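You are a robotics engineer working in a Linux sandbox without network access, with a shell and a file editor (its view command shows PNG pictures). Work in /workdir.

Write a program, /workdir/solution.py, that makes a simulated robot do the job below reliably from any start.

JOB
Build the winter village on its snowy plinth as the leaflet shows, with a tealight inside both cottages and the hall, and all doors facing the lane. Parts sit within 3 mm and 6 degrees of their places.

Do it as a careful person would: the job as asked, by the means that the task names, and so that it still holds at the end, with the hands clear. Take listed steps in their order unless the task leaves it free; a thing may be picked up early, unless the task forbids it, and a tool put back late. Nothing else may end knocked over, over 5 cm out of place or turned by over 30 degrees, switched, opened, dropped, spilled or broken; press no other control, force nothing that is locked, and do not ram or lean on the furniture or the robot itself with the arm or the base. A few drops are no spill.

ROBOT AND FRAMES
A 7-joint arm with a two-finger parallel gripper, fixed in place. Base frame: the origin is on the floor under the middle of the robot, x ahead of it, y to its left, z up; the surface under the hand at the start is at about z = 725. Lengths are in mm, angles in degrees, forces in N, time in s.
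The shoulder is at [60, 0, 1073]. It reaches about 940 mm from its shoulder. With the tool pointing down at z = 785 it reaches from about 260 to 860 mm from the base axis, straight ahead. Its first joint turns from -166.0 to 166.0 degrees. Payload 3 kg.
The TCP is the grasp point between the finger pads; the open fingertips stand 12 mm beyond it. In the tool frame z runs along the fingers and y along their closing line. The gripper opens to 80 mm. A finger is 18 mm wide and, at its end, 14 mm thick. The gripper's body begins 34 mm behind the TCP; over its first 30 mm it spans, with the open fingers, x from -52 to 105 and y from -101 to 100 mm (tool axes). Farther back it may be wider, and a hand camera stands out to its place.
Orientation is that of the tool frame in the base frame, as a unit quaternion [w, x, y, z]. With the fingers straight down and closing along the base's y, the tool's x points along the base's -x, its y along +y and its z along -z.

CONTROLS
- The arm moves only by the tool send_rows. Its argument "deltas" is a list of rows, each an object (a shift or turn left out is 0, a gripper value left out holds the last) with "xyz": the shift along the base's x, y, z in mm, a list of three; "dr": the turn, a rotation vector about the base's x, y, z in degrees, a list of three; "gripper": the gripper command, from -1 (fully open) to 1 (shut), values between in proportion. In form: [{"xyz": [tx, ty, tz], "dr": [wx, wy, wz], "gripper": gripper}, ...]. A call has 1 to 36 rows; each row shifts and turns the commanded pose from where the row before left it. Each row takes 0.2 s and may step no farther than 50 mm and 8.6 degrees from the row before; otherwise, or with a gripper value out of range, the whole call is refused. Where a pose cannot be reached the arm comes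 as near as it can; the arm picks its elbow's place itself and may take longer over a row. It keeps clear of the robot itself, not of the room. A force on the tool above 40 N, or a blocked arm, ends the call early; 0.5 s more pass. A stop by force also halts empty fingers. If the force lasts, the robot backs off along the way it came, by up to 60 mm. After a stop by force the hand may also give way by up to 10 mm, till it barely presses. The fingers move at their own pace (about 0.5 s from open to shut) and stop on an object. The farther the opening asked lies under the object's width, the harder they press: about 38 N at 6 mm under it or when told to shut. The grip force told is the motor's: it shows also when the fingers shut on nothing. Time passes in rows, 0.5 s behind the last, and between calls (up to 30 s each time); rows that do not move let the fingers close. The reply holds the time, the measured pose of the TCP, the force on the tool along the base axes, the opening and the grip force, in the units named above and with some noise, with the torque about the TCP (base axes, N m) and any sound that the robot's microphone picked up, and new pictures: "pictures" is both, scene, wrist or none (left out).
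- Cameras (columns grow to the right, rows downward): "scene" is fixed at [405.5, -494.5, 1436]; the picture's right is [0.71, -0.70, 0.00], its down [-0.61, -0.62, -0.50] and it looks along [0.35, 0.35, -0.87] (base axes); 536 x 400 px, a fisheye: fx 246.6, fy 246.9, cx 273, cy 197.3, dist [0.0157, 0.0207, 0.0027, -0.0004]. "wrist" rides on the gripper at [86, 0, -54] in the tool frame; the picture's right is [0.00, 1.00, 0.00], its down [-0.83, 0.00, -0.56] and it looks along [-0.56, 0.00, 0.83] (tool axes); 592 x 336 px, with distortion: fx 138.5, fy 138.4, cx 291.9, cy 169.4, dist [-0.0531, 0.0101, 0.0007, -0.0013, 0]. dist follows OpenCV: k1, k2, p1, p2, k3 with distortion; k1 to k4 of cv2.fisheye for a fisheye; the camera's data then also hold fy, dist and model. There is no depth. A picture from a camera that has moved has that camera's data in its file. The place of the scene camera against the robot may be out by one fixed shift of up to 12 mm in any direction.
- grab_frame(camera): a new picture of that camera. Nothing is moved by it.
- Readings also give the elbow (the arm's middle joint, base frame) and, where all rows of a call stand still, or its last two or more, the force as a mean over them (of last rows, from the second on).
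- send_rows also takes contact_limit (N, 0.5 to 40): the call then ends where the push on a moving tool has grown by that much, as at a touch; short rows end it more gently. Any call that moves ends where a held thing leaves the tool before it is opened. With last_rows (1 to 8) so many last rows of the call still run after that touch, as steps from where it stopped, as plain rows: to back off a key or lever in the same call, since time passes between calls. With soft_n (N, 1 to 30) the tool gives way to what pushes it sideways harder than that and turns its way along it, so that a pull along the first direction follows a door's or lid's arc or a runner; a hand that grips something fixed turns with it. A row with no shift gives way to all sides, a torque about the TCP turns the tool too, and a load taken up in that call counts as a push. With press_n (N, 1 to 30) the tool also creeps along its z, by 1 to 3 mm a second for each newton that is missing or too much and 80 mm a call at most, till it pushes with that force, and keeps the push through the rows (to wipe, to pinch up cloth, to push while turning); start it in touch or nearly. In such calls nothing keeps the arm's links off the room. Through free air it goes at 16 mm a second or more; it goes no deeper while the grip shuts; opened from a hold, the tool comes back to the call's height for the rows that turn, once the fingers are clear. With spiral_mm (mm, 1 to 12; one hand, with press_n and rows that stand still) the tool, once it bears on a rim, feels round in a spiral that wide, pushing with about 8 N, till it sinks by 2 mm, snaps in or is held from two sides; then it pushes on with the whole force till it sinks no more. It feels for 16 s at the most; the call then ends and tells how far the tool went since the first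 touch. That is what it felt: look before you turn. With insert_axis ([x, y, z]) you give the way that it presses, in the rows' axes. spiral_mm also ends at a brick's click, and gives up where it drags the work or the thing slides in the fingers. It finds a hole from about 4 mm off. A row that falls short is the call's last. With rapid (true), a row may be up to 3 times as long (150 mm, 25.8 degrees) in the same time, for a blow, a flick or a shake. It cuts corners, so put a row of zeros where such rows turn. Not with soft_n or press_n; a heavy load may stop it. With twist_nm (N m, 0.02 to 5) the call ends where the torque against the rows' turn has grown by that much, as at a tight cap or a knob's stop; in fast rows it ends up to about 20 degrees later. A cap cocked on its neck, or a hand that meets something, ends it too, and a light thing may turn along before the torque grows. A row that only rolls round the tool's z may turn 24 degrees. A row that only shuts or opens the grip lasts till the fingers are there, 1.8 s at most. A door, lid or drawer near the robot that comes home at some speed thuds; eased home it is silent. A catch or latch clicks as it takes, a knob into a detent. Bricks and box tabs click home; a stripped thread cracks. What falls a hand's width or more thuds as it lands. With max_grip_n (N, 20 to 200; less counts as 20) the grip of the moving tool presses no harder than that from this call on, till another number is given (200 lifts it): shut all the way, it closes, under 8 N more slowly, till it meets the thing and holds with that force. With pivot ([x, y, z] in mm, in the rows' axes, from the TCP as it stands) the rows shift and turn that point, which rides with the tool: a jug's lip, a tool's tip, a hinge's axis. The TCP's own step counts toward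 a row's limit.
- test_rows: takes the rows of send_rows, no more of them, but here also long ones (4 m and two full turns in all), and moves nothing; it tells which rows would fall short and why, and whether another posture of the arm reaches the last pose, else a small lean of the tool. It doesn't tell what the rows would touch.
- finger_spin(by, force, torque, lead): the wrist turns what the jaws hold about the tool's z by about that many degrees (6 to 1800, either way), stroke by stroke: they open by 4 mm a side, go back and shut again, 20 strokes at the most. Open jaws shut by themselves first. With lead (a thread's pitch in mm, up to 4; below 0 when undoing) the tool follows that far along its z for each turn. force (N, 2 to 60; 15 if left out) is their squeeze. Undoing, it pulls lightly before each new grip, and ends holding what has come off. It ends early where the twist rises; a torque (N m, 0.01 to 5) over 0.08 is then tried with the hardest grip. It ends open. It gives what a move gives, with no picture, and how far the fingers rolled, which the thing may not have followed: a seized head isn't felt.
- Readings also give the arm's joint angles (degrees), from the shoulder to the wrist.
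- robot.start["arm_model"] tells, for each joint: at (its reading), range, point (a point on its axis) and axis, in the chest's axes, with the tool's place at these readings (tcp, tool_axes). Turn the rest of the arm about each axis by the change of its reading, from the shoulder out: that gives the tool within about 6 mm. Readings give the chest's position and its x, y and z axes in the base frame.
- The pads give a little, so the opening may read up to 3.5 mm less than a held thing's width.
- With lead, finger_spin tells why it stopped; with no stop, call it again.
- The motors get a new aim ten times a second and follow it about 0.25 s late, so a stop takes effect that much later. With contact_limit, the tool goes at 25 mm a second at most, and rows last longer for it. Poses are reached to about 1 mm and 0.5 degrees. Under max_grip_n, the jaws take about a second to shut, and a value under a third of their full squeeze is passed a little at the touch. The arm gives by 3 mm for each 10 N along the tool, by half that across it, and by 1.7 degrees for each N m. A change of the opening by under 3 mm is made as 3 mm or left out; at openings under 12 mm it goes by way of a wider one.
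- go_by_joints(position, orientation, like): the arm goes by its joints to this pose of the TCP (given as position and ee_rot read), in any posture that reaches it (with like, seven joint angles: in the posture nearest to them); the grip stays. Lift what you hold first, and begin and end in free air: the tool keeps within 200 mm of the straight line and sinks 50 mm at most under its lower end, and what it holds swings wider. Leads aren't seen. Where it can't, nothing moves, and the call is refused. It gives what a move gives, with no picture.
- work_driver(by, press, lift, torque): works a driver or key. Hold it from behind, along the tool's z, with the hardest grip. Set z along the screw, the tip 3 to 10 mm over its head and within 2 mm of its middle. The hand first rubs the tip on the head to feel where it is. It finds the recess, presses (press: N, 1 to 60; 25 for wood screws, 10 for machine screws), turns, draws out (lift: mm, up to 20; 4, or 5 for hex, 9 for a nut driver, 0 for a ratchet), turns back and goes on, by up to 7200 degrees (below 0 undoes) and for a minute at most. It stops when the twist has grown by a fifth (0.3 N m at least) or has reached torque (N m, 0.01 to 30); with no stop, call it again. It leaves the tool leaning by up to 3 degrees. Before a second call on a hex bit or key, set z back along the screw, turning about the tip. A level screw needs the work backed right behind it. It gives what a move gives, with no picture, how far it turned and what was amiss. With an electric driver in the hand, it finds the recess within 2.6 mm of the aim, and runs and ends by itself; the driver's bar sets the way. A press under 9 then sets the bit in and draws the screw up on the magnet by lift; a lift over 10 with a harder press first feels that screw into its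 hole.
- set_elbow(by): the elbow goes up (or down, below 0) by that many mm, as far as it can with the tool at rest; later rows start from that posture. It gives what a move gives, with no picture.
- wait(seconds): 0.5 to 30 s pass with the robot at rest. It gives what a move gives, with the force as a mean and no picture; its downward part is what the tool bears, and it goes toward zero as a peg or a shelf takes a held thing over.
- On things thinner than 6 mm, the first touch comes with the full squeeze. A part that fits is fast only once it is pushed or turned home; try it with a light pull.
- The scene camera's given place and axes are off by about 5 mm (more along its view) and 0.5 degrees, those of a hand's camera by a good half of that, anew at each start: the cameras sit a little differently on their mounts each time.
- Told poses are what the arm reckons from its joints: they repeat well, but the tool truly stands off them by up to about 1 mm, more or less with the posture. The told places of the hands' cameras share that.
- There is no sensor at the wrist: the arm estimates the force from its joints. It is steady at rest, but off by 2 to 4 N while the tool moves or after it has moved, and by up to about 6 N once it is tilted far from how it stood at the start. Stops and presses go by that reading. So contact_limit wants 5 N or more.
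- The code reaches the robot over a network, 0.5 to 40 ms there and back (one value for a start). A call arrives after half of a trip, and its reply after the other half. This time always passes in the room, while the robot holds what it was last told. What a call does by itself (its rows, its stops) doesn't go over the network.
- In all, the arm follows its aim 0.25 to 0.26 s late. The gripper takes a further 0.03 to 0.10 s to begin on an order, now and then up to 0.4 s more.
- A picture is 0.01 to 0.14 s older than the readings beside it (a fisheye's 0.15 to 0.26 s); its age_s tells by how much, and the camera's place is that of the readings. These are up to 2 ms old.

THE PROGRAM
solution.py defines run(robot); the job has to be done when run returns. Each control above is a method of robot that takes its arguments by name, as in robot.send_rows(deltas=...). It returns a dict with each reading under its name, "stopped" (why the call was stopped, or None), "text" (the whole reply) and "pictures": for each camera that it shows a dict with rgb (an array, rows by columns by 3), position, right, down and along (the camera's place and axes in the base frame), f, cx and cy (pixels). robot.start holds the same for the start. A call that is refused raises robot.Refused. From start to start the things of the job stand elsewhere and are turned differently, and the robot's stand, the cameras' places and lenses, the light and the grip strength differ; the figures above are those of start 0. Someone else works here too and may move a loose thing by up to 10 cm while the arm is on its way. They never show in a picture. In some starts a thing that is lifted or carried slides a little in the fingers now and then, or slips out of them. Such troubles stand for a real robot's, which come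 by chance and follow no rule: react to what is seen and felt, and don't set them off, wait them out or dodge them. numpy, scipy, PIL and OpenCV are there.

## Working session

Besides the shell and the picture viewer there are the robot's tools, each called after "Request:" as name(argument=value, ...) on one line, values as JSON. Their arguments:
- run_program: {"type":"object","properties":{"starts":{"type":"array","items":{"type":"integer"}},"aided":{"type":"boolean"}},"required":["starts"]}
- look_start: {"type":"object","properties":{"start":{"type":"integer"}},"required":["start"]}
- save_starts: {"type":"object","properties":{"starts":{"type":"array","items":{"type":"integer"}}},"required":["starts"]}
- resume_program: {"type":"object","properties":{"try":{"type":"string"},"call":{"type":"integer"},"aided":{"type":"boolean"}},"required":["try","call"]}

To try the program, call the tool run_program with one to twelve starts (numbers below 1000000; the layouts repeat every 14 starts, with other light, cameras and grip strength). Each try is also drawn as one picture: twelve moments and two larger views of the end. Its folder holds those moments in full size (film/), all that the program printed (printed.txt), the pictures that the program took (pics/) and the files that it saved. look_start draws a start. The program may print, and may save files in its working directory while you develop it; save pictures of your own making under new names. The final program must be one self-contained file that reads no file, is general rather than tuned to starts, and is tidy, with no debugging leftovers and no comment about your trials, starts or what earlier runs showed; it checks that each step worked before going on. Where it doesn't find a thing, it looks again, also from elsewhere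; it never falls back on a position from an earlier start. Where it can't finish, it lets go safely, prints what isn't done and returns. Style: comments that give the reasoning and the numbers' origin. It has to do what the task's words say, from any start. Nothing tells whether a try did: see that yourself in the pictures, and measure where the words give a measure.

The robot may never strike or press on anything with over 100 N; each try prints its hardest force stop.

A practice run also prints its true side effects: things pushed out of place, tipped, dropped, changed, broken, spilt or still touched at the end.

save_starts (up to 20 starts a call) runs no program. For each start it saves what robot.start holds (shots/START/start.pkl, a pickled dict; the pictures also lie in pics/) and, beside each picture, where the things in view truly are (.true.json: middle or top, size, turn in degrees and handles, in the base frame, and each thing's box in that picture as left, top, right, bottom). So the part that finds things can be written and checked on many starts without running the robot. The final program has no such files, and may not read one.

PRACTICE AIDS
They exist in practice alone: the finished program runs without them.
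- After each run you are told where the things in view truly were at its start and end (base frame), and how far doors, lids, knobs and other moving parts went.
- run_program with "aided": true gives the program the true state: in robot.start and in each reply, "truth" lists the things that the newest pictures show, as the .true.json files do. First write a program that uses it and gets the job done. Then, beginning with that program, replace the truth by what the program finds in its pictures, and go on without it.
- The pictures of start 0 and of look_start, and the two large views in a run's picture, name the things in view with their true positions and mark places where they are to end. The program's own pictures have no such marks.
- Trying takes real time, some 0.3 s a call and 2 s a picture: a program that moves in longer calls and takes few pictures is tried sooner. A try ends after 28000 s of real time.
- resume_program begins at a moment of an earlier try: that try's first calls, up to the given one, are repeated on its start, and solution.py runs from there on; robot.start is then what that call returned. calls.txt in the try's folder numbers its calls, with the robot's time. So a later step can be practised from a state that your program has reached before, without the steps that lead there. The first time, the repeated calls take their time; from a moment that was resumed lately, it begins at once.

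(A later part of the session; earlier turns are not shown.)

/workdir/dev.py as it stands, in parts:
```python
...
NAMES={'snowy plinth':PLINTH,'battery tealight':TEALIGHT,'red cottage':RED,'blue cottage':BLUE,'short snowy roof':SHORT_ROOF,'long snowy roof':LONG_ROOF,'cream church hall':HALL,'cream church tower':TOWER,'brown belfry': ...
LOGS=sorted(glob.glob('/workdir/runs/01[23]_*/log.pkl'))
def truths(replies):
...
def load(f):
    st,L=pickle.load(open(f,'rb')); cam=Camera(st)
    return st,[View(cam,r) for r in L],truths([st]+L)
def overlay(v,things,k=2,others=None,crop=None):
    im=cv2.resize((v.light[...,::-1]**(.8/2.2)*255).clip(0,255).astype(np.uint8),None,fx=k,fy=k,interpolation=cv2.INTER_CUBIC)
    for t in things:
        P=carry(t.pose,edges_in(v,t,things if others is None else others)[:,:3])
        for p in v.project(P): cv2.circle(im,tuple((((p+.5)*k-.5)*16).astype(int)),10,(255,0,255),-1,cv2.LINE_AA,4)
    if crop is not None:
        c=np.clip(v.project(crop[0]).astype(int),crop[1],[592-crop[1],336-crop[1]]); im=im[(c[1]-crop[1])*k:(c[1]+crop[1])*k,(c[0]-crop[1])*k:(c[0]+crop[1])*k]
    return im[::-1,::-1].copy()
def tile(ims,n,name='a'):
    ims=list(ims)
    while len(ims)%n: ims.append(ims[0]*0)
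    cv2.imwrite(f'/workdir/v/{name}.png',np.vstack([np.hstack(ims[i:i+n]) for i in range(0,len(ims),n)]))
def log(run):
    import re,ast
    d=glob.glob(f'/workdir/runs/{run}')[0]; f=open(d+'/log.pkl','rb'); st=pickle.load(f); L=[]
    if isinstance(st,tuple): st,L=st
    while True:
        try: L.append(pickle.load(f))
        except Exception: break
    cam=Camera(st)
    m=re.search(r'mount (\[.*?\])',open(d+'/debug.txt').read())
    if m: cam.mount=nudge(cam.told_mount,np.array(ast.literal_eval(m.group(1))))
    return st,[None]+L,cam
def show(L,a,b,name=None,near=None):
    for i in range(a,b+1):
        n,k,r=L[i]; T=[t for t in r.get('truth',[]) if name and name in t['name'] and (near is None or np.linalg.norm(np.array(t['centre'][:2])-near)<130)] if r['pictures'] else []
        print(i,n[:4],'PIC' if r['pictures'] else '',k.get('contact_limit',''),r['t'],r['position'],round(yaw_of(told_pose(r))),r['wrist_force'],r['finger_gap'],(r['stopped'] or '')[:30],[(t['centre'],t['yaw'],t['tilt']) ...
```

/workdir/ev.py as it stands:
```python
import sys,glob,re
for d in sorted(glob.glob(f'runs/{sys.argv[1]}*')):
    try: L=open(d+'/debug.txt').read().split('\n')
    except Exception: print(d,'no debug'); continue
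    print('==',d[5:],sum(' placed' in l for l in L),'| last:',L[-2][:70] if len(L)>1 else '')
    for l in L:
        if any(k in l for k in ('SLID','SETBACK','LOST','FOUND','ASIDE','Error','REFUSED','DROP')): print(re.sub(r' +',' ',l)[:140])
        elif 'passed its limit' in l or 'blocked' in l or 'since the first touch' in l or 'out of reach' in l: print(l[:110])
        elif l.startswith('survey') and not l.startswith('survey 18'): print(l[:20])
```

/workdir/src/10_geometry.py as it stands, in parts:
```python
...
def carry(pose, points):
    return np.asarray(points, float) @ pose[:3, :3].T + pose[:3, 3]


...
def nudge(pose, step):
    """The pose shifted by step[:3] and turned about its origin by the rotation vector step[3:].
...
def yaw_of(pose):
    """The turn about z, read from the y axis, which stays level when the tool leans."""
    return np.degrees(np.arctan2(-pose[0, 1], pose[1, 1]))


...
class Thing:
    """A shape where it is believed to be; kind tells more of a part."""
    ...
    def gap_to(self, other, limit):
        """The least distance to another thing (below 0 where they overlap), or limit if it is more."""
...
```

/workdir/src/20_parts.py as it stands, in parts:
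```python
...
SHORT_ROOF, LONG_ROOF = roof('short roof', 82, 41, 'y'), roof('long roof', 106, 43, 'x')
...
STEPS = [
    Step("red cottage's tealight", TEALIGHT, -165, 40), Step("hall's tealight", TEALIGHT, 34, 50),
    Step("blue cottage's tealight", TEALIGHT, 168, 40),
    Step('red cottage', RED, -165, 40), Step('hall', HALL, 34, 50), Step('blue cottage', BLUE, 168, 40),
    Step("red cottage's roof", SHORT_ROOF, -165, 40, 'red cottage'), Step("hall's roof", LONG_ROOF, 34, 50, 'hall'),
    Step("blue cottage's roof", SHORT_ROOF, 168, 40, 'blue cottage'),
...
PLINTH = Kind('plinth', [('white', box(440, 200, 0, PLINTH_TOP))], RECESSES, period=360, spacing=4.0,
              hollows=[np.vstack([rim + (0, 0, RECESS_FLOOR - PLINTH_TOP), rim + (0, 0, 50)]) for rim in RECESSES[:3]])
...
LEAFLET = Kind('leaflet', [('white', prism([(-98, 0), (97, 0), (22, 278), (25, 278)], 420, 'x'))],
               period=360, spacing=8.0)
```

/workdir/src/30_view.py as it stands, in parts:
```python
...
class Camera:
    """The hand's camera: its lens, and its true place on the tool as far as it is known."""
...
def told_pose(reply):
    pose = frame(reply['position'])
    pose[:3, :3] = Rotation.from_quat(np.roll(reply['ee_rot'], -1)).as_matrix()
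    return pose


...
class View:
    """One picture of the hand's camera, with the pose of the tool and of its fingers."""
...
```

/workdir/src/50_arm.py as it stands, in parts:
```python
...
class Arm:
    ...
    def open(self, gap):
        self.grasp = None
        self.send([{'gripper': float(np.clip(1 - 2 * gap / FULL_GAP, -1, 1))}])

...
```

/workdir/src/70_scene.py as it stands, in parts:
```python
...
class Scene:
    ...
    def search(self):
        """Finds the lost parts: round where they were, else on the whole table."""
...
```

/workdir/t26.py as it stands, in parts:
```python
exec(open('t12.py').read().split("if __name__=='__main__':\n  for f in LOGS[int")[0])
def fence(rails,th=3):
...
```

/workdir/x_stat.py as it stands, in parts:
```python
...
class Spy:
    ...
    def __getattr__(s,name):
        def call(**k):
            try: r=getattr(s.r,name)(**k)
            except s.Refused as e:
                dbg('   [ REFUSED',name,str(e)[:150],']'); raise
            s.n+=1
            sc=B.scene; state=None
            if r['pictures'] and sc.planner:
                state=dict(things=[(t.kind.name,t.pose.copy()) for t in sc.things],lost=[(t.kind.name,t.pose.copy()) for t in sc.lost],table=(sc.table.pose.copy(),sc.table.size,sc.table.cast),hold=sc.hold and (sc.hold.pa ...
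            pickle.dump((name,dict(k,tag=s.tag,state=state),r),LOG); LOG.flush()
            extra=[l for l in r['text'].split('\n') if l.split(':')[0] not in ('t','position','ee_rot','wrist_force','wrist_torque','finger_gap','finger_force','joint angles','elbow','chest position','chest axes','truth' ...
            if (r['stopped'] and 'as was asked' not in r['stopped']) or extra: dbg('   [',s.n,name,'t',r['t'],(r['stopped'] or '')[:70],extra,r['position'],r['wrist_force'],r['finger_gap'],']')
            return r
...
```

```bash
cd /workdir; python ev.py 022 | grep -v "not to be seen" | head -70; du -sh runs/022*
```

```text
== 022_start30 17 | last:  INSPECTED call 2268 t 3912.5 15
   [ 112 send_rows t 187.4 stopped in row 3: it sank and bears again, or is held from two sides;  ['the tool w
   [ 213 send_rows t 343.0 stopped in row 1: the force on the tool passed its limit at 40 N (the  [] [669.7, -
 SLID short roof call 218 t 351.5 [ 0. 0. 0. -0. -0. 0.] 0.15 no truth
SETBACK it has turned in the fingers call 218 t 351.5 [371.5, -261.9, 861.7] 16.2
 SLID short roof call 221 t 357.1 [ 0. -0. 5.5 0. 0. 0. ] 0.15 err [ -8.8 -14.6 20. ] yaw -2.7 tilt 1/0
 FOUND short roof [ 616.9 -286.5 754.6] call 224 t 360.8 err [ -8.1 -20.5 0.6] yaw -2.6 tilt 0/0
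 LOST short roof [ 616.9 -286.5 754.6] call 225 t 361.6 err [ -8.1 -20.5 0.6] yaw -2.6 tilt 0/0
 ASIDE call 225 t 361.6 [ 616.9 -286.5 725.1] tilt 0
 FOUND short roof [ 624.3 -265.7 754.6] call 240 t 385.1 err [-0.7 0.3 0.6] yaw -0.1 tilt 0/0
 SLID short roof call 255 t 408.1 [ 0.1 0. 14. -0. 0. -0. ] 0.22 err [-28.1 -2.1 -12. ] yaw 2.1 tilt 0/60
 SLID short roof call 258 t 410.8 [ 0.1 0. 14. 0. 0. 0. ] 0.18 err [-28. -1.9 -12.8] yaw 2.2 tilt 0/60
   [ 261 send_rows t 427.5 stopped in row 3: it sank and bears again, or is held from two sides;  ['the tool w
   [ 411 send_rows t 668.6 stopped in row 3: it sank and bears again, or is held from two sides;  ['the tool w
 SLID lamp call 429 t 696.9 [-0. -0. 3. -0. 0. 0.] 0.42 no truth
 SLID lamp call 432 t 699.5 [-0. -0. 3. -0. 0. -0.] 0.4 no truth
 LOST lamp [ 467.2 -201.8 778. ] call 437 t 705.3 no truth
SETBACK it did not stay in its seat call 437 t 705.3 [466.8, -201.5, 847.9] 22.4
 LOST short roof [ 372.4 -262.3 824.5] call 451 t 727.8 err [-44.6 -74.3 48.5] yaw -80.7 tilt 0/0
 SLID lamp call 538 t 883.7 [-0. 0. 0. -0. -0. -0.] 0.16 no truth
SETBACK the hand met something call 540 t 886.1 [464.7, -201.0, 808.0] 15.6
 SLID lamp call 543 t 890.7 [-0. 0. 0. -0. -0. -0.] 0.09 no truth
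 FOUND lamp [595.8 -26.6 763.1] call 546 t 896.4 no truth
 LOST lamp [595.8 -26.6 763.1] call 547 t 897.1 no truth
 ASIDE call 547 t 897.1 [595.8 -26.6 725.1] tilt 0
 FOUND lamp [593.5 -4.3 763.1] call 561 t 918.7 no truth
SETBACK the hand met something call 1095 t 1919.7 [466.5, -202.2, 819.3] 14.8
 SLID lamp call 1098 t 1924.3 [15.1 -0. -1.2 -0. 13.5 -0. ] 0.47 no truth
 FOUND lamp [595.8 -26.6 763.1] call 1101 t 1929.6 no truth
 ASIDE call 1102 t 1930.3 [595.8 -26.6 725.1] tilt 0
 SLID lamp call 1116 t 1949.1 [-0. 0. 0. 0. 0. -0.] 0.19 no truth
SETBACK the hand met something call 1118 t 1951.2 [466.7, -201.2, 819.5] 15.4
 SLID lamp call 1121 t 1955.8 [-0. 0. 0. 0. -0. -0.] 0.18 no truth
 FOUND lamp [595.8 -26.6 763.1] call 1124 t 1961.0 no truth
 LOST lamp [595.8 -26.6 763.1] call 1125 t 1961.8 no truth
 ASIDE call 1125 t 1961.8 [595.8 -26.6 725.1] tilt 0
 FOUND lamp [604.9 -40.6 763.1] call 1138 t 1982.0 no truth
 SLID lamp call 1153 t 2003.8 [ 0. 0. -0. -0. 0. 0.] 0.2 no truth
SETBACK the hand met something call 1155 t 2006.7 [467.0, -201.8, 818.5] 15.4
 SLID lamp call 1158 t 2011.9 [-0. 0. -1. 0. 0. -0.] 0.22 no truth
 FOUND lamp [595.8 -26.6 763.1] call 1161 t 2017.1 no truth
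 LOST lamp [595.8 -26.6 763.1] call 1162 t 2017.8 no truth
 ASIDE call 1162 t 2017.8 [595.8 -26.6 725.1] tilt 0
 FOUND lamp [604.8 -43.6 763.1] call 1177 t 2041.0 no truth
 SLID lamp call 1193 t 2064.4 [0. 0. 0. 0. 0. 0.] 0.21 no truth
SETBACK the hand met something call 1195 t 2066.6 [468.8, -203.2, 825.6] 15.6
 SLID lamp call 1198 t 2071.1 [ 3.4 0. -1.1 -0. 3. 0. ] 0.44 no truth
 FOUND lamp [595.8 -26.6 763.1] call 1201 t 2076.7 no truth
 ASIDE call 1202 t 2077.4 [595.8 -26.6 725.1] tilt 0
 SLID lamp call 1216 t 2095.9 [-0. 0. 0. 0. 0. 0.] 0.16 no truth
 SLID lamp call 1219 t 2098.5 [-0. 0. 0. 0. -0. 0.] 0.17 no truth
   [ 1222 send_rows t 2117.8  ['the tool went since the first touch: [1.1, 4.3, -8.7]'] [467.4, -197.8, 800.1]
 LOST lamp [ 466.8 -201.2 778. ] call 1239 t 2143.0 no truth
== 022_start37 18 | last:  INSPECTED call 507 t 758.6 18
 SLID lamp call 403 t 611.2 [-0. -0. 4.5 0. 0. -0. ] 0.36 no truth
 SLID lamp call 406 t 614.0 [-0. -0. 4.5 0. 0. 0. ] 0.32 no truth
638M	runs/022_start30
126M	runs/022_start37
```

```bash
cd /workdir && cat > t27.py <<'E'
import sys
exec(open('dev.py').read())
KINDS={s.kind.name:s.kind for s in STEPS}; KINDS.update(plinth=PLINTH,leaflet=LEAFLET)
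def log_some(run,upto):
    import re,ast
    d=glob.glob(f'/workdir/runs/{run}')[0]; f=open(d+'/log.pkl','rb'); st=pickle.load(f); L=[None]
    while len(L)<=upto:
        try: L.append(pickle.load(f))
        except Exception: break
    cam=Camera(st); m=re.search(r'mount (\[.*?\])',open(d+'/debug.txt').read())
    if m: cam.mount=nudge(cam.told_mount,np.array(ast.literal_eval(m.group(1))))
    return st,L,cam
def things_at(L,i):
    s=L[i][1]['state']; return [Thing(KINDS[n],p) for n,p in s['things']] if s else []
def pic(L,cam,i,k=1,half=None,centre=None,marks=True):
    v=View(cam,L[i][2]); s=L[i][1]['state']; T=things_at(L,i)
    if s and s['hold']: T=T+[Thing(KINDS[s['hold'][0]],v.tool@s['hold'][1])]
    c=carry(v.tool,[0,0,20]) if centre is None else centre
    im=overlay(v,[t for t in T if t.kind not in (PLINTH,LEAFLET) and marks],k,others=T,crop=half and (c,half)); cv2.putText(im,str(i),(3,14),0,.5,(0,255,255),1); return im
if __name__=='__main__':
    a,b=int(sys.argv[2]),int(sys.argv[3]); st,L,cam=log_some(sys.argv[1],b)
    P=[i for i in range(a,min(b+1,len(L))) if L[i][2]['pictures']]
    if len(sys.argv)>4 and 't' in sys.argv[4]:
        for i in range(a,min(b+1,len(L))):
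            n,k,r=L[i]; print(i,n[:4],len(k.get('deltas',[])),'PIC' if r['pictures'] else '',k.get('contact_limit',''),r['t'],r['position'],round(yaw_of(told_pose(r))),r['wrist_force'],r['finger_gap'],r['finger_force'],(r['stopped'] or '')[:60])
    if len(sys.argv)>4 and 'w' in sys.argv[4]: tile([pic(L,cam,i,1,marks='n' not in sys.argv[4]) for i in P],2)
    else: tile([pic(L,cam,i,2,75,marks=len(sys.argv)<5 or 'n' not in sys.argv[4]) for i in P],4)
E
python t27.py 022_start30 207 262 t | awk '$1<226 || $1>243' | cut -c1-170
```

```text
207 send 1   336.5 [667.5, -439.9, 845.1] 0 [0.2, 0.6, -0.6] 27.6 0.0 
208 send 1 PIC  337.2 [667.5, -439.9, 845.1] 0 [0.2, 0.6, -0.6] 27.6 0.1 
209 send 2   338.2 [669.8, -442.1, 812.2] 1 [0.3, -1.0, 0.3] 27.6 0.1 
210 send 3  6.0 340.8 [668.9, -441.5, 769.7] 1 [0.0, 0.2, 0.1] 27.6 0.1 
211 send 1 PIC  341.5 [668.8, -441.5, 769.8] 1 [0.0, 0.1, 0.1] 27.6 0.1 
212 send 1   342.3 [669.8, -441.9, 768.4] 1 [-0.5, 0.5, 0.1] 27.6 0.0 
213 send 1   343.0 [669.7, -441.9, 769.4] 1 [0.7, -0.1, -0.4] 15.8 23.0 stopped in row 1: the force on the tool passed its limit at 
214 send 1 PIC  344.2 [669.7, -441.8, 769.4] 1 [0.5, -0.3, -0.5] 16.2 0.1 
215 send 10   347.4 [616.2, -273.9, 785.4] 10 [1.5, -1.9, -1.1] 16.2 0.0 
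216 send 11   350.1 [371.2, -262.0, 861.6] 7 [1.1, -1.1, -1.3] 16.2 0.1 
217 send 1   350.8 [371.4, -261.9, 861.7] 7 [1.1, -0.8, -0.9] 16.2 0.0 
218 send 1 PIC  351.5 [371.5, -261.9, 861.7] 7 [1.1, -0.9, -0.8] 16.2 0.0 
219 send 13   355.7 [617.5, -287.5, 795.4] 7 [-3.1, -1.5, 8.6] 16.0 0.0 
220 send 1   356.4 [617.7, -287.7, 795.1] 7 [-6.5, -0.8, 17.9] 16.4 0.4 
221 send 1 PIC  357.1 [618.0, -287.6, 795.1] 7 [-5.6, -1.3, 17.6] 16.4 0.8 
222 send 11  6.0 358.6 [618.3, -287.5, 795.4] 8 [1.1, -0.3, 2.2] 16.4 0.0 stopped in row 3: the force on the tool changed by as much a
223 send 1   359.5 [617.1, -286.6, 795.5] 8 [1.2, -1.8, 3.1] 28.4 0.0 
224 send 4   360.8 [615.9, -286.7, 844.1] 7 [0.9, -1.1, -1.7] 28.4 0.0 
225 send 1 PIC  361.6 [616.2, -286.9, 844.6] 7 [0.9, -1.0, -1.9] 28.4 0.0 
244 send 1   394.2 [624.1, -265.8, 845.1] 10 [-0.1, -0.6, -1.5] 80.0 0.1 
245 send 1   395.3 [624.1, -265.8, 845.1] 10 [0.1, -0.6, -1.8] 28.2 0.0 
246 send 1 PIC  396.0 [624.1, -265.8, 845.1] 10 [0.0, -0.6, -1.8] 28.2 0.2 
247 send 2   397.2 [624.8, -265.9, 811.4] 10 [-1.0, 0.0, -1.7] 28.2 0.1 
248 send 3  6.0 399.8 [624.2, -265.4, 769.8] 10 [-1.0, -0.8, -0.1] 28.2 0.1 
249 send 1 PIC  400.5 [624.1, -265.4, 769.9] 10 [-1.1, -0.7, 0.0] 28.2 0.1 
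250 send 1   401.2 [624.2, -265.4, 769.9] 10 [-1.1, -0.8, -0.2] 28.2 0.1 
251 send 1   402.1 [625.1, -266.1, 770.0] 10 [-0.2, -0.9, 2.5] 15.6 23.1 
252 send 1 PIC  402.9 [625.0, -266.0, 770.0] 10 [-0.4, -0.9, 2.7] 15.6 23.3 
253 send 14   406.7 [372.2, -262.0, 864.6] 7 [1.3, -4.5, 2.2] 16.0 23.5 
254 send 1   407.4 [372.0, -262.8, 864.2] 7 [1.8, -4.1, 3.2] 15.8 23.0 
255 send 1 PIC  408.1 [371.9, -262.8, 864.1] 7 [1.7, -4.2, 3.4] 15.8 23.2 
256 send 1   409.3 [371.5, -260.6, 866.9] 7 [0.1, -1.8, -2.4] 15.8 23.3 
257 send 1  6.0 410.1 [372.2, -261.7, 865.5] 7 [0.3, -2.8, 2.0] 15.8 22.9 
258 send 1 PIC  410.8 [372.1, -261.7, 865.3] 7 [0.5, -2.9, 1.8] 15.8 23.0 
259 send 1   411.8 [372.4, -262.0, 865.1] 7 [0.6, -3.1, 3.0] 15.8 22.3 
260 send 6  6.0 413.1 [372.4, -262.1, 863.4] 7 [-0.1, -1.5, 0.2] 16.0 23.4 stopped in row 4: the force on the tool changed by as much a
261 send 3   427.5 [371.8, -261.8, 853.1] 8 [0.4, -1.1, 0.0] 16.0 23.0 stopped in row 3: it sank and bears again, or is held from t
262 send 1   428.4 [371.5, -261.5, 852.9] 8 [1.3, 0.7, -0.7] 21.8 0.3 
```

View /workdir/v/a.png

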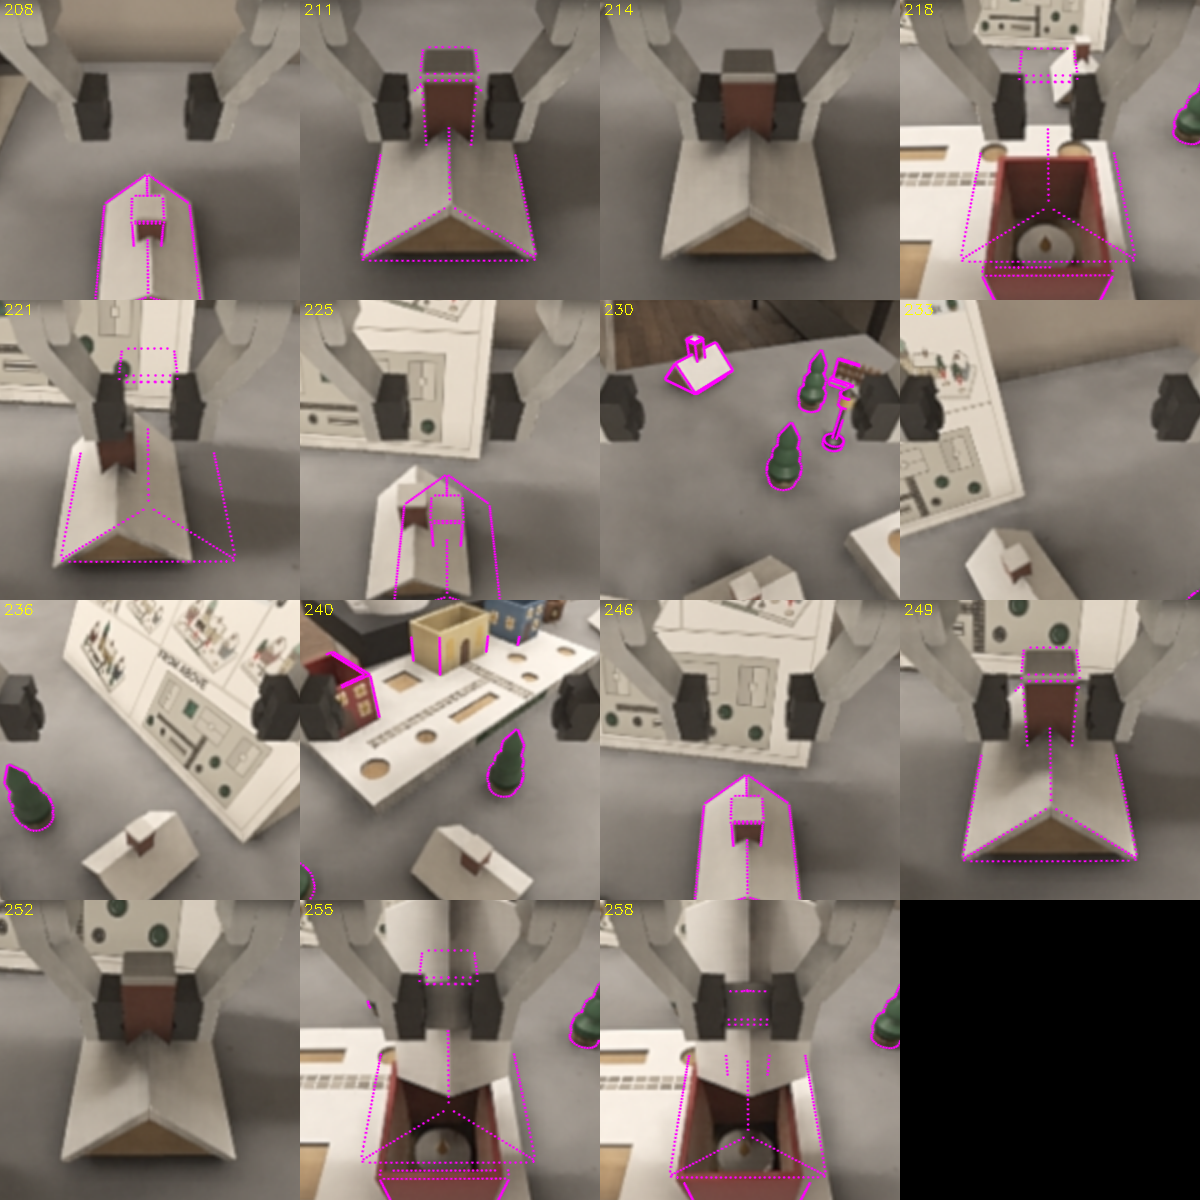

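```bash
cd /workdir && cat > t28.py <<'E'
exec(open('t27.py').read().split("if __name__")[0])
st,L,cam=log_some('022_start30',262)
p=told_pose(L[252][2]); hold=L[255][1]['state']['hold'][1]; T=things_at(L,255)
for row in L[253][1]['deltas']:
    p=nudge(p,np.r_[row['xyz'],row['dr']]); t=Thing(SHORT_ROOF,p@hold)
    g=sorted((round(t.gap_to(o,40),1),o.kind.name) for o in T)[0]
    print(p[:3,3],round(yaw_of(p)),g)
print(L[253][2]['text'][:700])
print([(t['name'],t['centre']) for t in L[255][2]['truth']])
E
python t28.py; python t27.py 022_start30 420 440
```

```text
[ 625.   -266.    786.37] 10 (40, 'belfry')
[ 625.   -266.    786.37] 10 (40, 'belfry')
[ 616.86 -273.33  786.37] 9 (40, 'belfry')
[ 592.41 -272.14  808.26] 9 (np.float64(35.3), 'plinth')
[ 567.96 -270.96  808.3 ] 9 (np.float64(19.1), 'plinth')
[ 543.51 -269.77  808.3 ] 9 (np.float64(15.7), 'plinth')
[ 519.05 -268.58  808.3 ] 10 (np.float64(15.6), 'plinth')
[ 506.83 -267.99  832.3 ] 9 (np.float64(39.6), 'plinth')
[ 494.6  -267.4   856.29] 9 (np.float64(39.8), 'red cottage')
[ 470.15 -266.21  863.29] 9 (np.float64(22.7), 'red cottage')
[ 445.7  -265.03  863.29] 9 (np.float64(15.7), 'red cottage')
[ 421.25 -263.84  863.29] 9 (np.float64(15.6), 'red cottage')
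[ 396.8  -262.66  863.29] 8 (np.float64(15.6), 'red cottage')
[ 372.34 -261.47  863.28] 7 (np.float64(15.6), 'red cottage')
t: 406.7
position: [372.2, -262.0, 864.6]
ee_rot: [0.005, -0.065, 0.998, -0.005]
wrist_force: [1.3, -4.5, 2.2]
wrist_torque: [0.03, -0.1, -0.21]
finger_gap: 16.0
finger_force: 23.5
joint angles: [-35.0, 0.6, -5.0, 155.6, 0.1, 23.0, -47.5]
elbow: [126.3, -55.1, 1388.1]
joints allow a turn about the tool's z of: [160.0, -160.0]
chest position: [-0.0, 0.0, 1072.9]
chest axes: [[1.0, 0.0, 0.0001], [0.0, 1.0, 0.0], [-0.0001, 0.0, 1.0]]
stops so far: 1, the hardest at 40 N
[('snowy plinth', [392.0, -93.0, 736.0]), ('battery tealight', [332.0, 68.0, 753.0]), ('red cottage', [372.0, -260.0, 772.0]), ('short snowy roof', [588.0, -627.0, 754.0]), ('battery tealight', [373.0, -261.0, 753.0]), ('cream church hall', [337.0, -66.0, 771.0]), ('long snowy roof', [413.0, 281.0, 755.0]), ('battery tealight', [338.0, -66.0, 753.0]), ('blue cottage', [331.0, 69.0, 771.0]), ('short snowy roof', [400.0, -261.0, 846.0]), ('cream church tower', [576.0, 374.0, 769.0]), ('brown belfry', [296.0, 219.0, 744.0]), ('teal spire', [531.0, 265.0, 756.0]), ('green wooden fir', [544.0, -393.0, 762.0]), ('green wooden fir', [454.0, -512.0, 762.0]), ('green wooden fir', [564.0, -169.0, 762.0])]
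```

View /workdir/v/a.png

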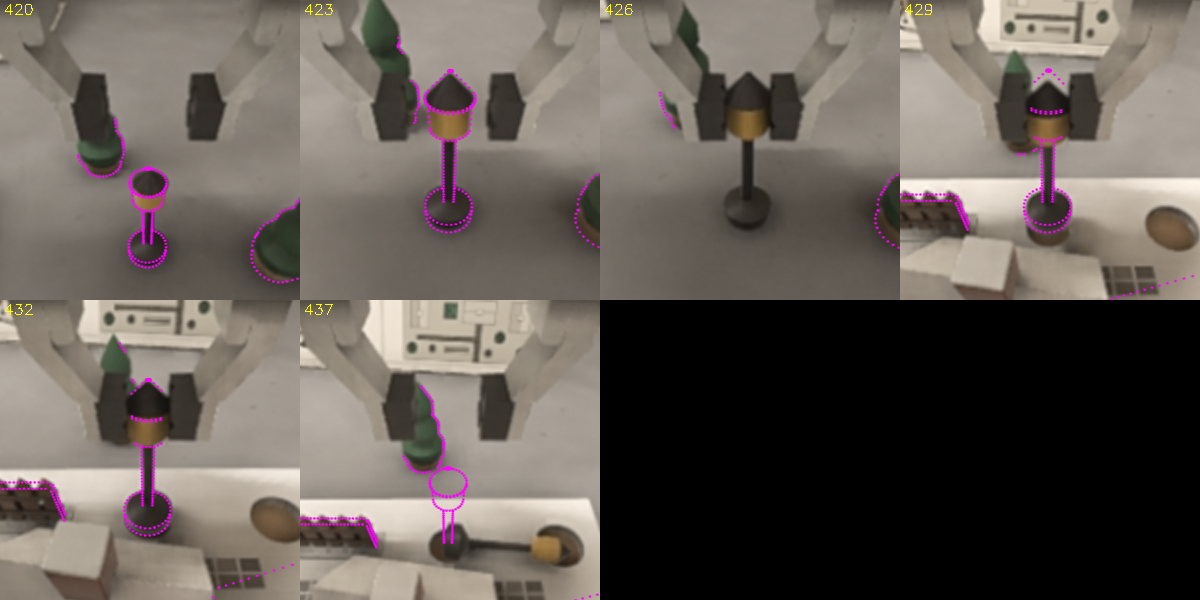

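```bash
cd /workdir && wc -l src/* && cat src/00_head.py src/10_geometry.py src/20_parts.py
```

```text
    16 src/00_head.py
   244 src/10_geometry.py
   151 src/20_parts.py
   199 src/30_view.py
   284 src/40_find.py
   168 src/50_arm.py
   358 src/60_plan.py
    38 src/65_hold.py
   225 src/70_scene.py
   250 src/80_job.py
  1933 total
"""Builds the winter village on its plinth, step by step as the leaflet shows.

The hand's camera is calibrated on the plinth and the parts are found by colour and outline. Each
part is then measured again from close by, gripped, measured in the hand together with the plinth,
and lowered into its recess, which leaves it 0.8 mm of play a side. Lengths are in mm, angles in
degrees, and poses are 4 x 4 matrices in the base frame unless said otherwise.
"""
import collections
import functools
import itertools

import cv2
import numpy as np
from scipy.spatial import ConvexHull
from scipy.spatial.transform import Rotation


# ---------------------------------------------------------------------------------- geometry

def frame(position=(0, 0, 0), yaw=0.0, pitch=0.0):
    """The pose at a position, turned about z and then about its own y."""
    pose = np.eye(4)
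    pose[:3, :3] = Rotation.from_euler('ZY', [yaw, pitch], degrees=True).as_matrix()
    pose[:3, 3] = position
    return pose


def tool_frame(position=(0, 0, 0), yaw=0.0, lean=0.0):
    """A pose of the TCP. The camera faces towards yaw; lean swings the fingers that way."""
    return frame(position, yaw, 180 - lean)


def carry(pose, points):
    return np.asarray(points, float) @ pose[:3, :3].T + pose[:3, 3]


def carry_all(poses, points):
    """The points as each of many poses carries them."""
    return points @ poses[:, :3, :3].swapaxes(1, 2) + poses[:, None, :3, 3]


def invert(pose):
    return np.linalg.inv(pose)


def nudge(pose, step):
    """The pose shifted by step[:3] and turned about its origin by the rotation vector step[3:].

    Many steps give many poses.
    """
    moved = np.broadcast_to(pose, (*step.shape[:-1], 4, 4)).copy()
    moved[..., :3, 3] += step[..., :3]
    if step.shape[-1] > 3:
        moved[..., :3, :3] = Rotation.from_rotvec(step[..., 3:], degrees=True).as_matrix() @ pose[..., :3, :3]
    return moved


def step_between(start, end):
    """The step for which nudge(start, step) is end."""
    turn = Rotation.from_matrix(end[:3, :3] @ start[:3, :3].T).as_rotvec(degrees=True)
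    return np.r_[end[:3, 3] - start[:3, 3], turn]


def raised(pose, height):
    return nudge(pose, np.array([0.0, 0.0, height]))


def backed(tool, distance):
    """The tool drawn back along its fingers."""
    return nudge(tool, -distance * tool[:3, 2])


def yaw_of(pose):
    """The turn about z, read from the y axis, which stays level when the tool leans."""
    return np.degrees(np.arctan2(-pose[0, 1], pose[1, 1]))


def tilt_of(pose):
    return np.degrees(np.arccos(np.clip(pose[2, 2], -1, 1)))


def wrap(angle):
    return (angle + 180) % 360 - 180


def unit(vectors):
    return vectors / np.maximum(np.linalg.norm(vectors, axis=-1, keepdims=True), 1e-9)


def ramp(values, start, end):
    return np.clip((values - start) / (end - start), 0, 1)


def box(width, depth, bottom, top, x=0.0, y=0.0):
    return np.array([[x + i * width / 2, y + j * depth / 2, z]
                     for i in (-1, 1) for j in (-1, 1) for z in (bottom, top)])


def ring(diameter, z, x=0.0, y=0.0, corners=32):
    angles = np.arange(corners) * 2 * np.pi / corners
    return np.c_[x + diameter / 2 * np.cos(angles), y + diameter / 2 * np.sin(angles),
                 np.full(corners, z)]


def rectangle(width, depth, z, x=0.0, y=0.0):
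    return np.array([[x + i * width / 2, y + j * depth / 2, z]
                     for i, j in ((1, 1), (-1, 1), (-1, -1), (1, -1))])


def lathe(*profile):
    """The corners of a turned solid, from (diameter, height) pairs."""
    return np.vstack([ring(diameter, z) for diameter, z in profile])


def prism(section, length, axis):
    """The corners of a solid with the given (across, z) section that runs along x or y."""
    corners = np.array([[end, across, z] for across, z in section for end in (-length / 2, length / 2)])
    return corners if axis == 'x' else corners[:, [1, 0, 2]]


def edge_samples(start, end, left, right, spacing):
    """Rows of point, direction and the two faces' normals along an edge, clear of its corners."""
    length = np.linalg.norm(end - start)
    count = max(1, int(length / spacing) - 1)
    along = (np.arange(count) + 1) / (count + 1)
    points = start + along[:, None] * (end - start)
    return np.c_[points, np.tile(np.r_[(end - start) / length, left, right], (count, 1))]


class Solid:
    """A convex piece of a thing, in one colour."""

    def __init__(self, corners, colour=None):
        self.hull = ConvexHull(corners)
        self.corners = self.hull.points[self.hull.vertices]
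        self.planes = np.unique(self.hull.equations.round(4), axis=0)
        self.colour = colour

    def edges(self, spacing):
        normals, rows = self.hull.equations[:, :3], []
        for face, neighbours in enumerate(self.hull.neighbors):
            for corner, other in enumerate(neighbours):
                if other > face and normals[face] @ normals[other] < 0.9999:
                    ends = self.hull.points[np.delete(self.hull.simplices[face], corner)]
                    rows.append(edge_samples(*ends, normals[face], normals[other], spacing))
        return np.vstack(rows)

    def skin(self, spacing):
        """Rows of point and normal, strewn evenly over the surface."""
        triangles = self.hull.points[self.hull.simplices]
        areas = np.linalg.norm(np.cross(*(triangles[:, 1:] - triangles[:, :1]).swapaxes(0, 1)), axis=1) / 2
        count = np.arange(int(areas.sum() / spacing ** 2) + 1)
        faces = np.searchsorted(areas.cumsum() / areas.sum(), (count + 0.5) / len(count))
        # Steps of irrational length fill a square without clumps; it is folded onto the triangle.
        spots = np.sort(count[:, None] * (0.7549, 0.5698) % 1, axis=1)
        shares = np.diff(spots, prepend=0, append=1, axis=1)
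        return np.c_[(shares[:, :, None] * triangles[faces]).sum(axis=1), self.hull.equations[faces, :3]]

    def distance(self, points):
        """How far points lie outside (a little short of the truth beyond edges and corners)."""
        return (points @ self.planes[:, :3].T + self.planes[:, 3]).max(axis=-1)

    def hides(self, points, eye, grow):
        """Whether the solid, grown by so much, lies on the lines of sight from eye to points."""
        depth = points @ self.planes[:, :3].T + self.planes[:, 3] - grow
        rate = (eye - points) @ self.planes[:, :3].T
        crossing = -depth / np.where(np.abs(rate) < 1e-9, 1e-9, rate)
        enter = np.where(rate <= -1e-9, crossing, 0).max(axis=1).clip(0)
        leave = np.where(rate > -1e-9, crossing, 1).min(axis=1).clip(None, 1)
        return enter < leave


class Shape:
    """Solids with hollows for the fingers, and rims round openings (anticlockwise from outside)."""

    def __init__(self, solids, rims=(), hollows=(), spacing=2.0, dark=False):
        self.solids = [Solid(corners, colour) for colour, corners in solids]
        self.hollows = [Solid(corners) for corners in hollows]
        self.rims, self.dark = rims, dark
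        self.corners = np.vstack([solid.corners for solid in self.solids])
        self.low, self.high = self.corners.min(axis=0), self.corners.max(axis=0)
        self.middle = (self.low + self.high) / 2
        self.size = np.linalg.norm(self.corners - self.middle, axis=1).max()
        rows = [solid.edges(spacing) for solid in self.solids]
        for rim in rims:
            out = unit(np.cross(rim[1] - rim[0], rim[2] - rim[1]))
            for start, end in zip(rim, np.roll(rim, -1, axis=0)):
                rows.append(edge_samples(start, end, out, unit(np.cross(out, end - start)), spacing))
        self.edges = np.vstack(rows)
        self.outline = np.vstack([self.corners, self.edges[:, :3]])

    def distance(self, points):
        return np.min([solid.distance(points) for solid in self.solids], axis=0)

    def clearance(self, points):
        """Like distance, but hollows count as outside."""
        return np.max([self.distance(points)] + [-hollow.distance(points) for hollow in self.hollows], axis=0)

    def hides(self, points, eye, grow):
        return np.any([solid.hides(points, eye, grow) for solid in self.solids], axis=0)

    @functools.cache
    def cloud(self, spacing):
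        """Points all over the shape, its edges and corners included, about so far apart."""
        points = np.vstack([self.outline] + [solid.skin(spacing / 2)[:, :3] for solid in self.solids])
        return points[np.unique((points / spacing).round(), axis=0, return_index=True)[1]]

    def seen_edges(self, eye):
        """The edge samples that show from eye: outlines and sharp creases that nothing covers."""
        sight = unit(eye - self.edges[:, :3])
        left, right = ((self.edges[:, i:i + 3] * sight).sum(axis=1) for i in (6, 9))
        sharp = (self.edges[:, 6:9] * self.edges[:, 9:]).sum(axis=1) < 0.85
        edges = self.edges[(np.maximum(left, right) > 0) & (sharp | (left * right < 0))]
        edges = edges[~self.hides(edges[:, :3], eye, -0.1)]
        if self.dark:
            # On a dark thing, an edge with more of the thing behind it does not show.
            edges = edges[~self.hides(edges[:, :3], 2 * edges[:, :3] - eye, -0.1)]
        return edges


class Thing:
    """A shape where it is believed to be; kind tells more of a part."""

    def __init__(self, kind, pose):
        self.kind, self.shape, self.pose = kind, getattr(kind, 'shape', kind), pose

    @property
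    def middle(self):
        return carry(self.pose, self.shape.middle)

    @property
    def corners(self):
        return carry(self.pose, self.shape.corners)

    @property
    def top(self):
        return self.corners[:, 2].max()

    @property
    def bottom(self):
        return self.corners[:, 2].min()

    def distance_to(self, point):
        """Over the table, from the thing's middle."""
        return np.linalg.norm(self.middle[:2] - point[:2])

    def depth_in(self, other):
        """How deep the thing reaches into another one's outline."""
        return -other.shape.distance(carry(invert(other.pose) @ self.pose, self.shape.outline)).min()

    def gap_to(self, other, limit):
        """The least distance to another thing (below 0 where they overlap), or limit if it is more."""
        if np.linalg.norm(self.middle - other.middle) < self.shape.size + other.shape.size + limit:
            into = invert(other.pose) @ self.pose
            for shape, points in ((other.shape, carry(into, self.shape.outline)),
                                  (self.shape, carry(invert(into), other.shape.corners))):
                near = points[((points > shape.low - abs(limit)) & (points < shape.high + abs(limit))).all(axis=1)]
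                if len(near):
                    limit = min(limit, shape.clearance(near).min())
        return limit


# ---------------------------------------------------------------------------- the hand and kit

FULL_GAP = 80.0
CAMERA_PLACE = (86, 0, -54)
TABLE = 725.0           # as told; the plinth's pictures refine it
# Kept from each joint's end for the corrections that follow a plan. The elbow needs little, since
# the arm can swing it aside.
JOINT_RESERVE = np.array([8, 8, 8, 2, 8, 5, 6])


@functools.cache
def fingers(gap):
    """The pads (told: 18 x 14, ending 12 beyond the TCP) and the shanks that flare behind them."""
    solids = []
    for side in (-1, 1):
        solids.append(box(18, 14, -10, 12, y=side * (gap / 2 + 7)))
        solids.append(np.vstack([rectangle(18, 12, -9, y=side * (gap / 2 + 9)),
                                 rectangle(22, 24, -35, y=side * (gap / 2 + 18))]))
    return Shape([(None, solid) for solid in solids], spacing=3)


@functools.cache
def hand_outline(gap):
    """What the hand covers in its own pictures."""
    return Shape([(None, box(60, 202, -100, -35))] + [(None, s.corners) for s in fingers(gap).solids], spacing=50)


# The told extents of the gripper's body, split into the pieces that the scene camera shows.
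HAND_BODY = Shape([(None, corners) for corners in (
    np.vstack([rectangle(46, 202, -34), rectangle(64, 204, -100)]),      # palm
    box(30, 48, -100, -42, x=-38),                                       # box at its back
    box(36, 34, -86, -44, x=90),                                         # camera
    box(90, 16, -112, -72, x=45),                                        # camera's stalk
    box(110, 204, -165, -100), box(130, 130, -280, -165))], spacing=5)   # wrist

# Two opposite faces to pinch: the tool's yaws on the part, the width between the faces, how far
# they run to either side of the middle (0 on turned parts), their bottom and top, and how far they
# lie off the part's middle along the closing line.
Faces = collections.namedtuple('Faces', 'yaws width run bottom top aside', defaults=[0])
# Spots (x, z) on a front wall's marks and beside them, and the weights of log red, green and blue
# by which the marks stand out by about 1.
Front = collections.namedtuple('Front', 'marks plain weights')
ACROSS_X, ACROSS_Y, ANY_SIDE, ALL_ROUND = (90, 270), (0, 180), range(0, 360, 90), range(0, 360, 15)


class Kind:
    """A sort of part, measured from pictures. Its origin is the middle of its foot.

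    period is the turn after which its outline repeats (0: round), depth how far its foot ends under
    the top that it is set into, and tips the least and greatest height of the fingertips on it.
    front tells the wall with the door, which looks along -y.
    """

    def __init__(self, name, solids, rims=(), period=0, faces=(), depth=7.0, tips=(9, 90), front=None, **looks):
        self.name, self.period, self.faces, self.front = name, period, faces, front
        self.depth, self.tips = depth, tips
        self.shape = Shape(solids, rims, **looks)
        self.colours = sorted({solid.colour for solid in self.shape.solids} - {None})

    def footprint(self, colour):
        """The outline from above of the pieces in one colour, and the heights at which it holds."""
        corners = np.vstack([solid.corners for solid in self.shape.solids if solid.colour == colour])
        reach = np.linalg.norm(corners[:, :2], axis=1)
        widest = corners[reach > reach.max() - 0.7, 2]
        heights = (widest.min() + 2, widest.max() - 2) if np.ptp(widest) > 30 else (widest.mean(),)
        return corners[ConvexHull(corners[:, :2]).vertices], heights


def walls(name, colour, width, depth, faces, front):
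    """An open box, 62 high, with walls of 4."""
    rims = [rectangle(width - 8, depth - 8, 62), rectangle(width - 8, depth - 8, 0)[::-1]]
    return Kind(name, [(colour, box(width, depth, 0, 62))], rims, 180, faces, front=front,
                hollows=[box(width - 8, depth - 8, -50, 112)])


def cottage(colour, weights):
    # The brown door hardly shows on red, but only the front has windows in a gable wall.
    return walls(f'{colour} cottage', colour, 58, 76,
                 [Faces(ACROSS_X, 58, 38, 0, 62), Faces(ACROSS_Y, 76, 29, 0, 62)],
                 Front([(-12, 48), (12, 48), (12, 28)], [(-12, 59), (0, 58), (12, 59), (12, 10), (0, 10)], weights))


def roof(name, length, ridge, axis):
    """Two slopes on a spigot that fits the walls; it is taken by its chimney."""
    spigot = (length - 15.6, 48.4) if axis == 'x' else (48.4, length - 15.6)
    top = ridge + 18
    return Kind(name, [('white', prism([(0, ridge), (-32, 8.5), (32, 8.5), (-31, 7), (31, 7)], length, axis)),
                       ('brown', box(16, 16, ridge - 10, top - 2)), ('white', box(16.5, 16.5, top - 2, top)),
                       (None, box(*spigot, 0, 7.5))], period=180, faces=[Faces(ANY_SIDE, 16, 8, ridge - 8, top)])


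CHURCH_DOOR = Front(*([(x, z) for x in (-out, out) for z in (14, 20, 26)] for out in (3, 15)), (0, -0.5, 0))
SOCKET = 27.6
# A tealight is low, so the fingertips go with it into the house's recess, 5 over its foot.
TEALIGHT = Kind('tealight', [('white', lathe((38, 0), (38, 20))), ('amber', lathe((5.5, 20), (8, 26), (1, 36)))],
                faces=[Faces(ALL_ROUND, 38, 0, 0, 20)], depth=12.0, tips=(7, 15))
RED, BLUE = cottage('red', (0, 0.7, 0)), cottage('blue', (1, 0, -1))
# The hall is longer than the hand opens; endwise it can be taken by one wall only.
HALL = walls('hall', 'cream', 100, 58, [Faces(ACROSS_Y, 58, 50, 0, 62), Faces(ACROSS_X, 4, 25, 0, 62, 48),
                                        Faces(ACROSS_X, 4, 25, 0, 62, -48)], CHURCH_DOOR)
SHORT_ROOF, LONG_ROOF = roof('short roof', 82, 41, 'y'), roof('long roof', 106, 43, 'x')
TOWER = Kind('tower', [('cream', box(42, 42, 0, 88))], [rectangle(SOCKET, SOCKET, 88)], 90,
             [Faces(ANY_SIDE, 42, 21, 0, 88)], front=CHURCH_DOOR)
BELFRY = Kind('belfry', [('brown', box(38, 38, 7, 39)), (None, box(26, 26, 0, 7.5))],
              [rectangle(SOCKET, SOCKET, 39)], 90, [Faces(ANY_SIDE, 38, 19, 7, 39)])
# The spire is wider than the belfry, so the fingertips may reach down past its skirt.
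SPIRE = Kind('spire', [('teal', np.vstack([box(41, 41, 7, 18), rectangle(5, 5, 59)])), (None, box(26, 26, 0, 7.5)),
                       ('amber', lathe((2, 60), (5.4, 62), (5.4, 63.5), (2, 65.4)))],
             period=90, faces=[Faces(ANY_SIDE, 41, 20, 7, 18)], tips=(2.5, 12))
# At other heights the rim of the lamp's cap meets a groove in the pads and may stay caught in it.
LAMP = Kind('lamp', [('black', lathe((24, 0), (24, 7), (6, 10))), ('black', lathe((5, 8), (5, 56))),
                     ('amber', lathe((15, 55), (15, 66.5))), ('black', lathe((17, 66.5), (17, 67.2), (1, 76)))],
            faces=[Faces(ALL_ROUND, 17, 0, 55, 67)], tips=(53, 53))
FIR = Kind('fir', [('brown', lathe((30, 0), (30, 9))), ('green', lathe((36, 11), (36, 21), (18, 31))),
                   ('green', lathe((28, 31.5), (28, 39), (13.5, 50))), ('green', lathe((20, 50), (20, 58), (0, 76)))],
           faces=[Faces(ALL_ROUND, 20, 0, 50, 58)], tips=(44, 52), dark=True)
# Only a hand that lies along the fence has room in front of the church, so it is pinched endwise.
FENCE = Kind('fence', [('white', box(80, 18, 0, 7)), ('brown', box(75, 4, 7, 35.5))],
             period=180, faces=[Faces(ACROSS_X, 75, 2, 10, 33), Faces(ACROSS_Y, 4, 37, 10, 33)])

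# The leaflet's steps 2 to 8: each part, its x and y on the plinth, and the step it stands on, if
# any. The lane lies on the plinth's -y side, so no part is turned against the plinth.
Step = collections.namedtuple('Step', 'name kind x y on', defaults=[None])
STEPS = [
    Step("red cottage's tealight", TEALIGHT, -165, 40), Step("hall's tealight", TEALIGHT, 34, 50),
    Step("blue cottage's tealight", TEALIGHT, 168, 40),
    Step('red cottage', RED, -165, 40), Step('hall', HALL, 34, 50), Step('blue cottage', BLUE, 168, 40),
    Step("red cottage's roof", SHORT_ROOF, -165, 40, 'red cottage'), Step("hall's roof", LONG_ROOF, 34, 50, 'hall'),
    Step("blue cottage's roof", SHORT_ROOF, 168, 40, 'blue cottage'),
    Step('tower', TOWER, -62, 50), Step('belfry', BELFRY, -62, 50, 'tower'), Step('spire', SPIRE, -62, 50, 'belfry'),
    Step('fence', FENCE, -35, -62), Step('left lamp', LAMP, -118, -62), Step('right lamp', LAMP, 75, -68),
    Step('left fir', FIR, -190, -62), Step('middle fir', FIR, 108, -20), Step('right fir', FIR, 185, -62)]
PLINTH_TOP, RECESS_FLOOR, WELL_FLOOR, PLAY = 22.0, 15.0, 10.0, 0.8


def recess(step):
    """The rim of the recess that takes a step's part: its foot, with the play all round."""
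    width, depth = np.ptp(step.kind.shape.solids[0].corners[:, :2], axis=0) + 2 * PLAY
    if step.kind.period:
        return rectangle(width, depth, PLINTH_TOP, step.x, step.y)
    return ring(width, PLINTH_TOP, step.x, step.y, corners=24)


RECESSES = [recess(step) for step in STEPS if step.on is None and step.kind is not TEALIGHT]
PLINTH = Kind('plinth', [('white', box(440, 200, 0, PLINTH_TOP))], RECESSES, period=360, spacing=4.0,
              hollows=[np.vstack([rim + (0, 0, RECESS_FLOOR - PLINTH_TOP), rim + (0, 0, 50)]) for rim in RECESSES[:3]])
# An A3 card that stands like a tent; its printed side looks along -y.
LEAFLET = Kind('leaflet', [('white', prism([(-98, 0), (97, 0), (22, 278), (25, 278)], 420, 'x'))],
               period=360, spacing=8.0)
```

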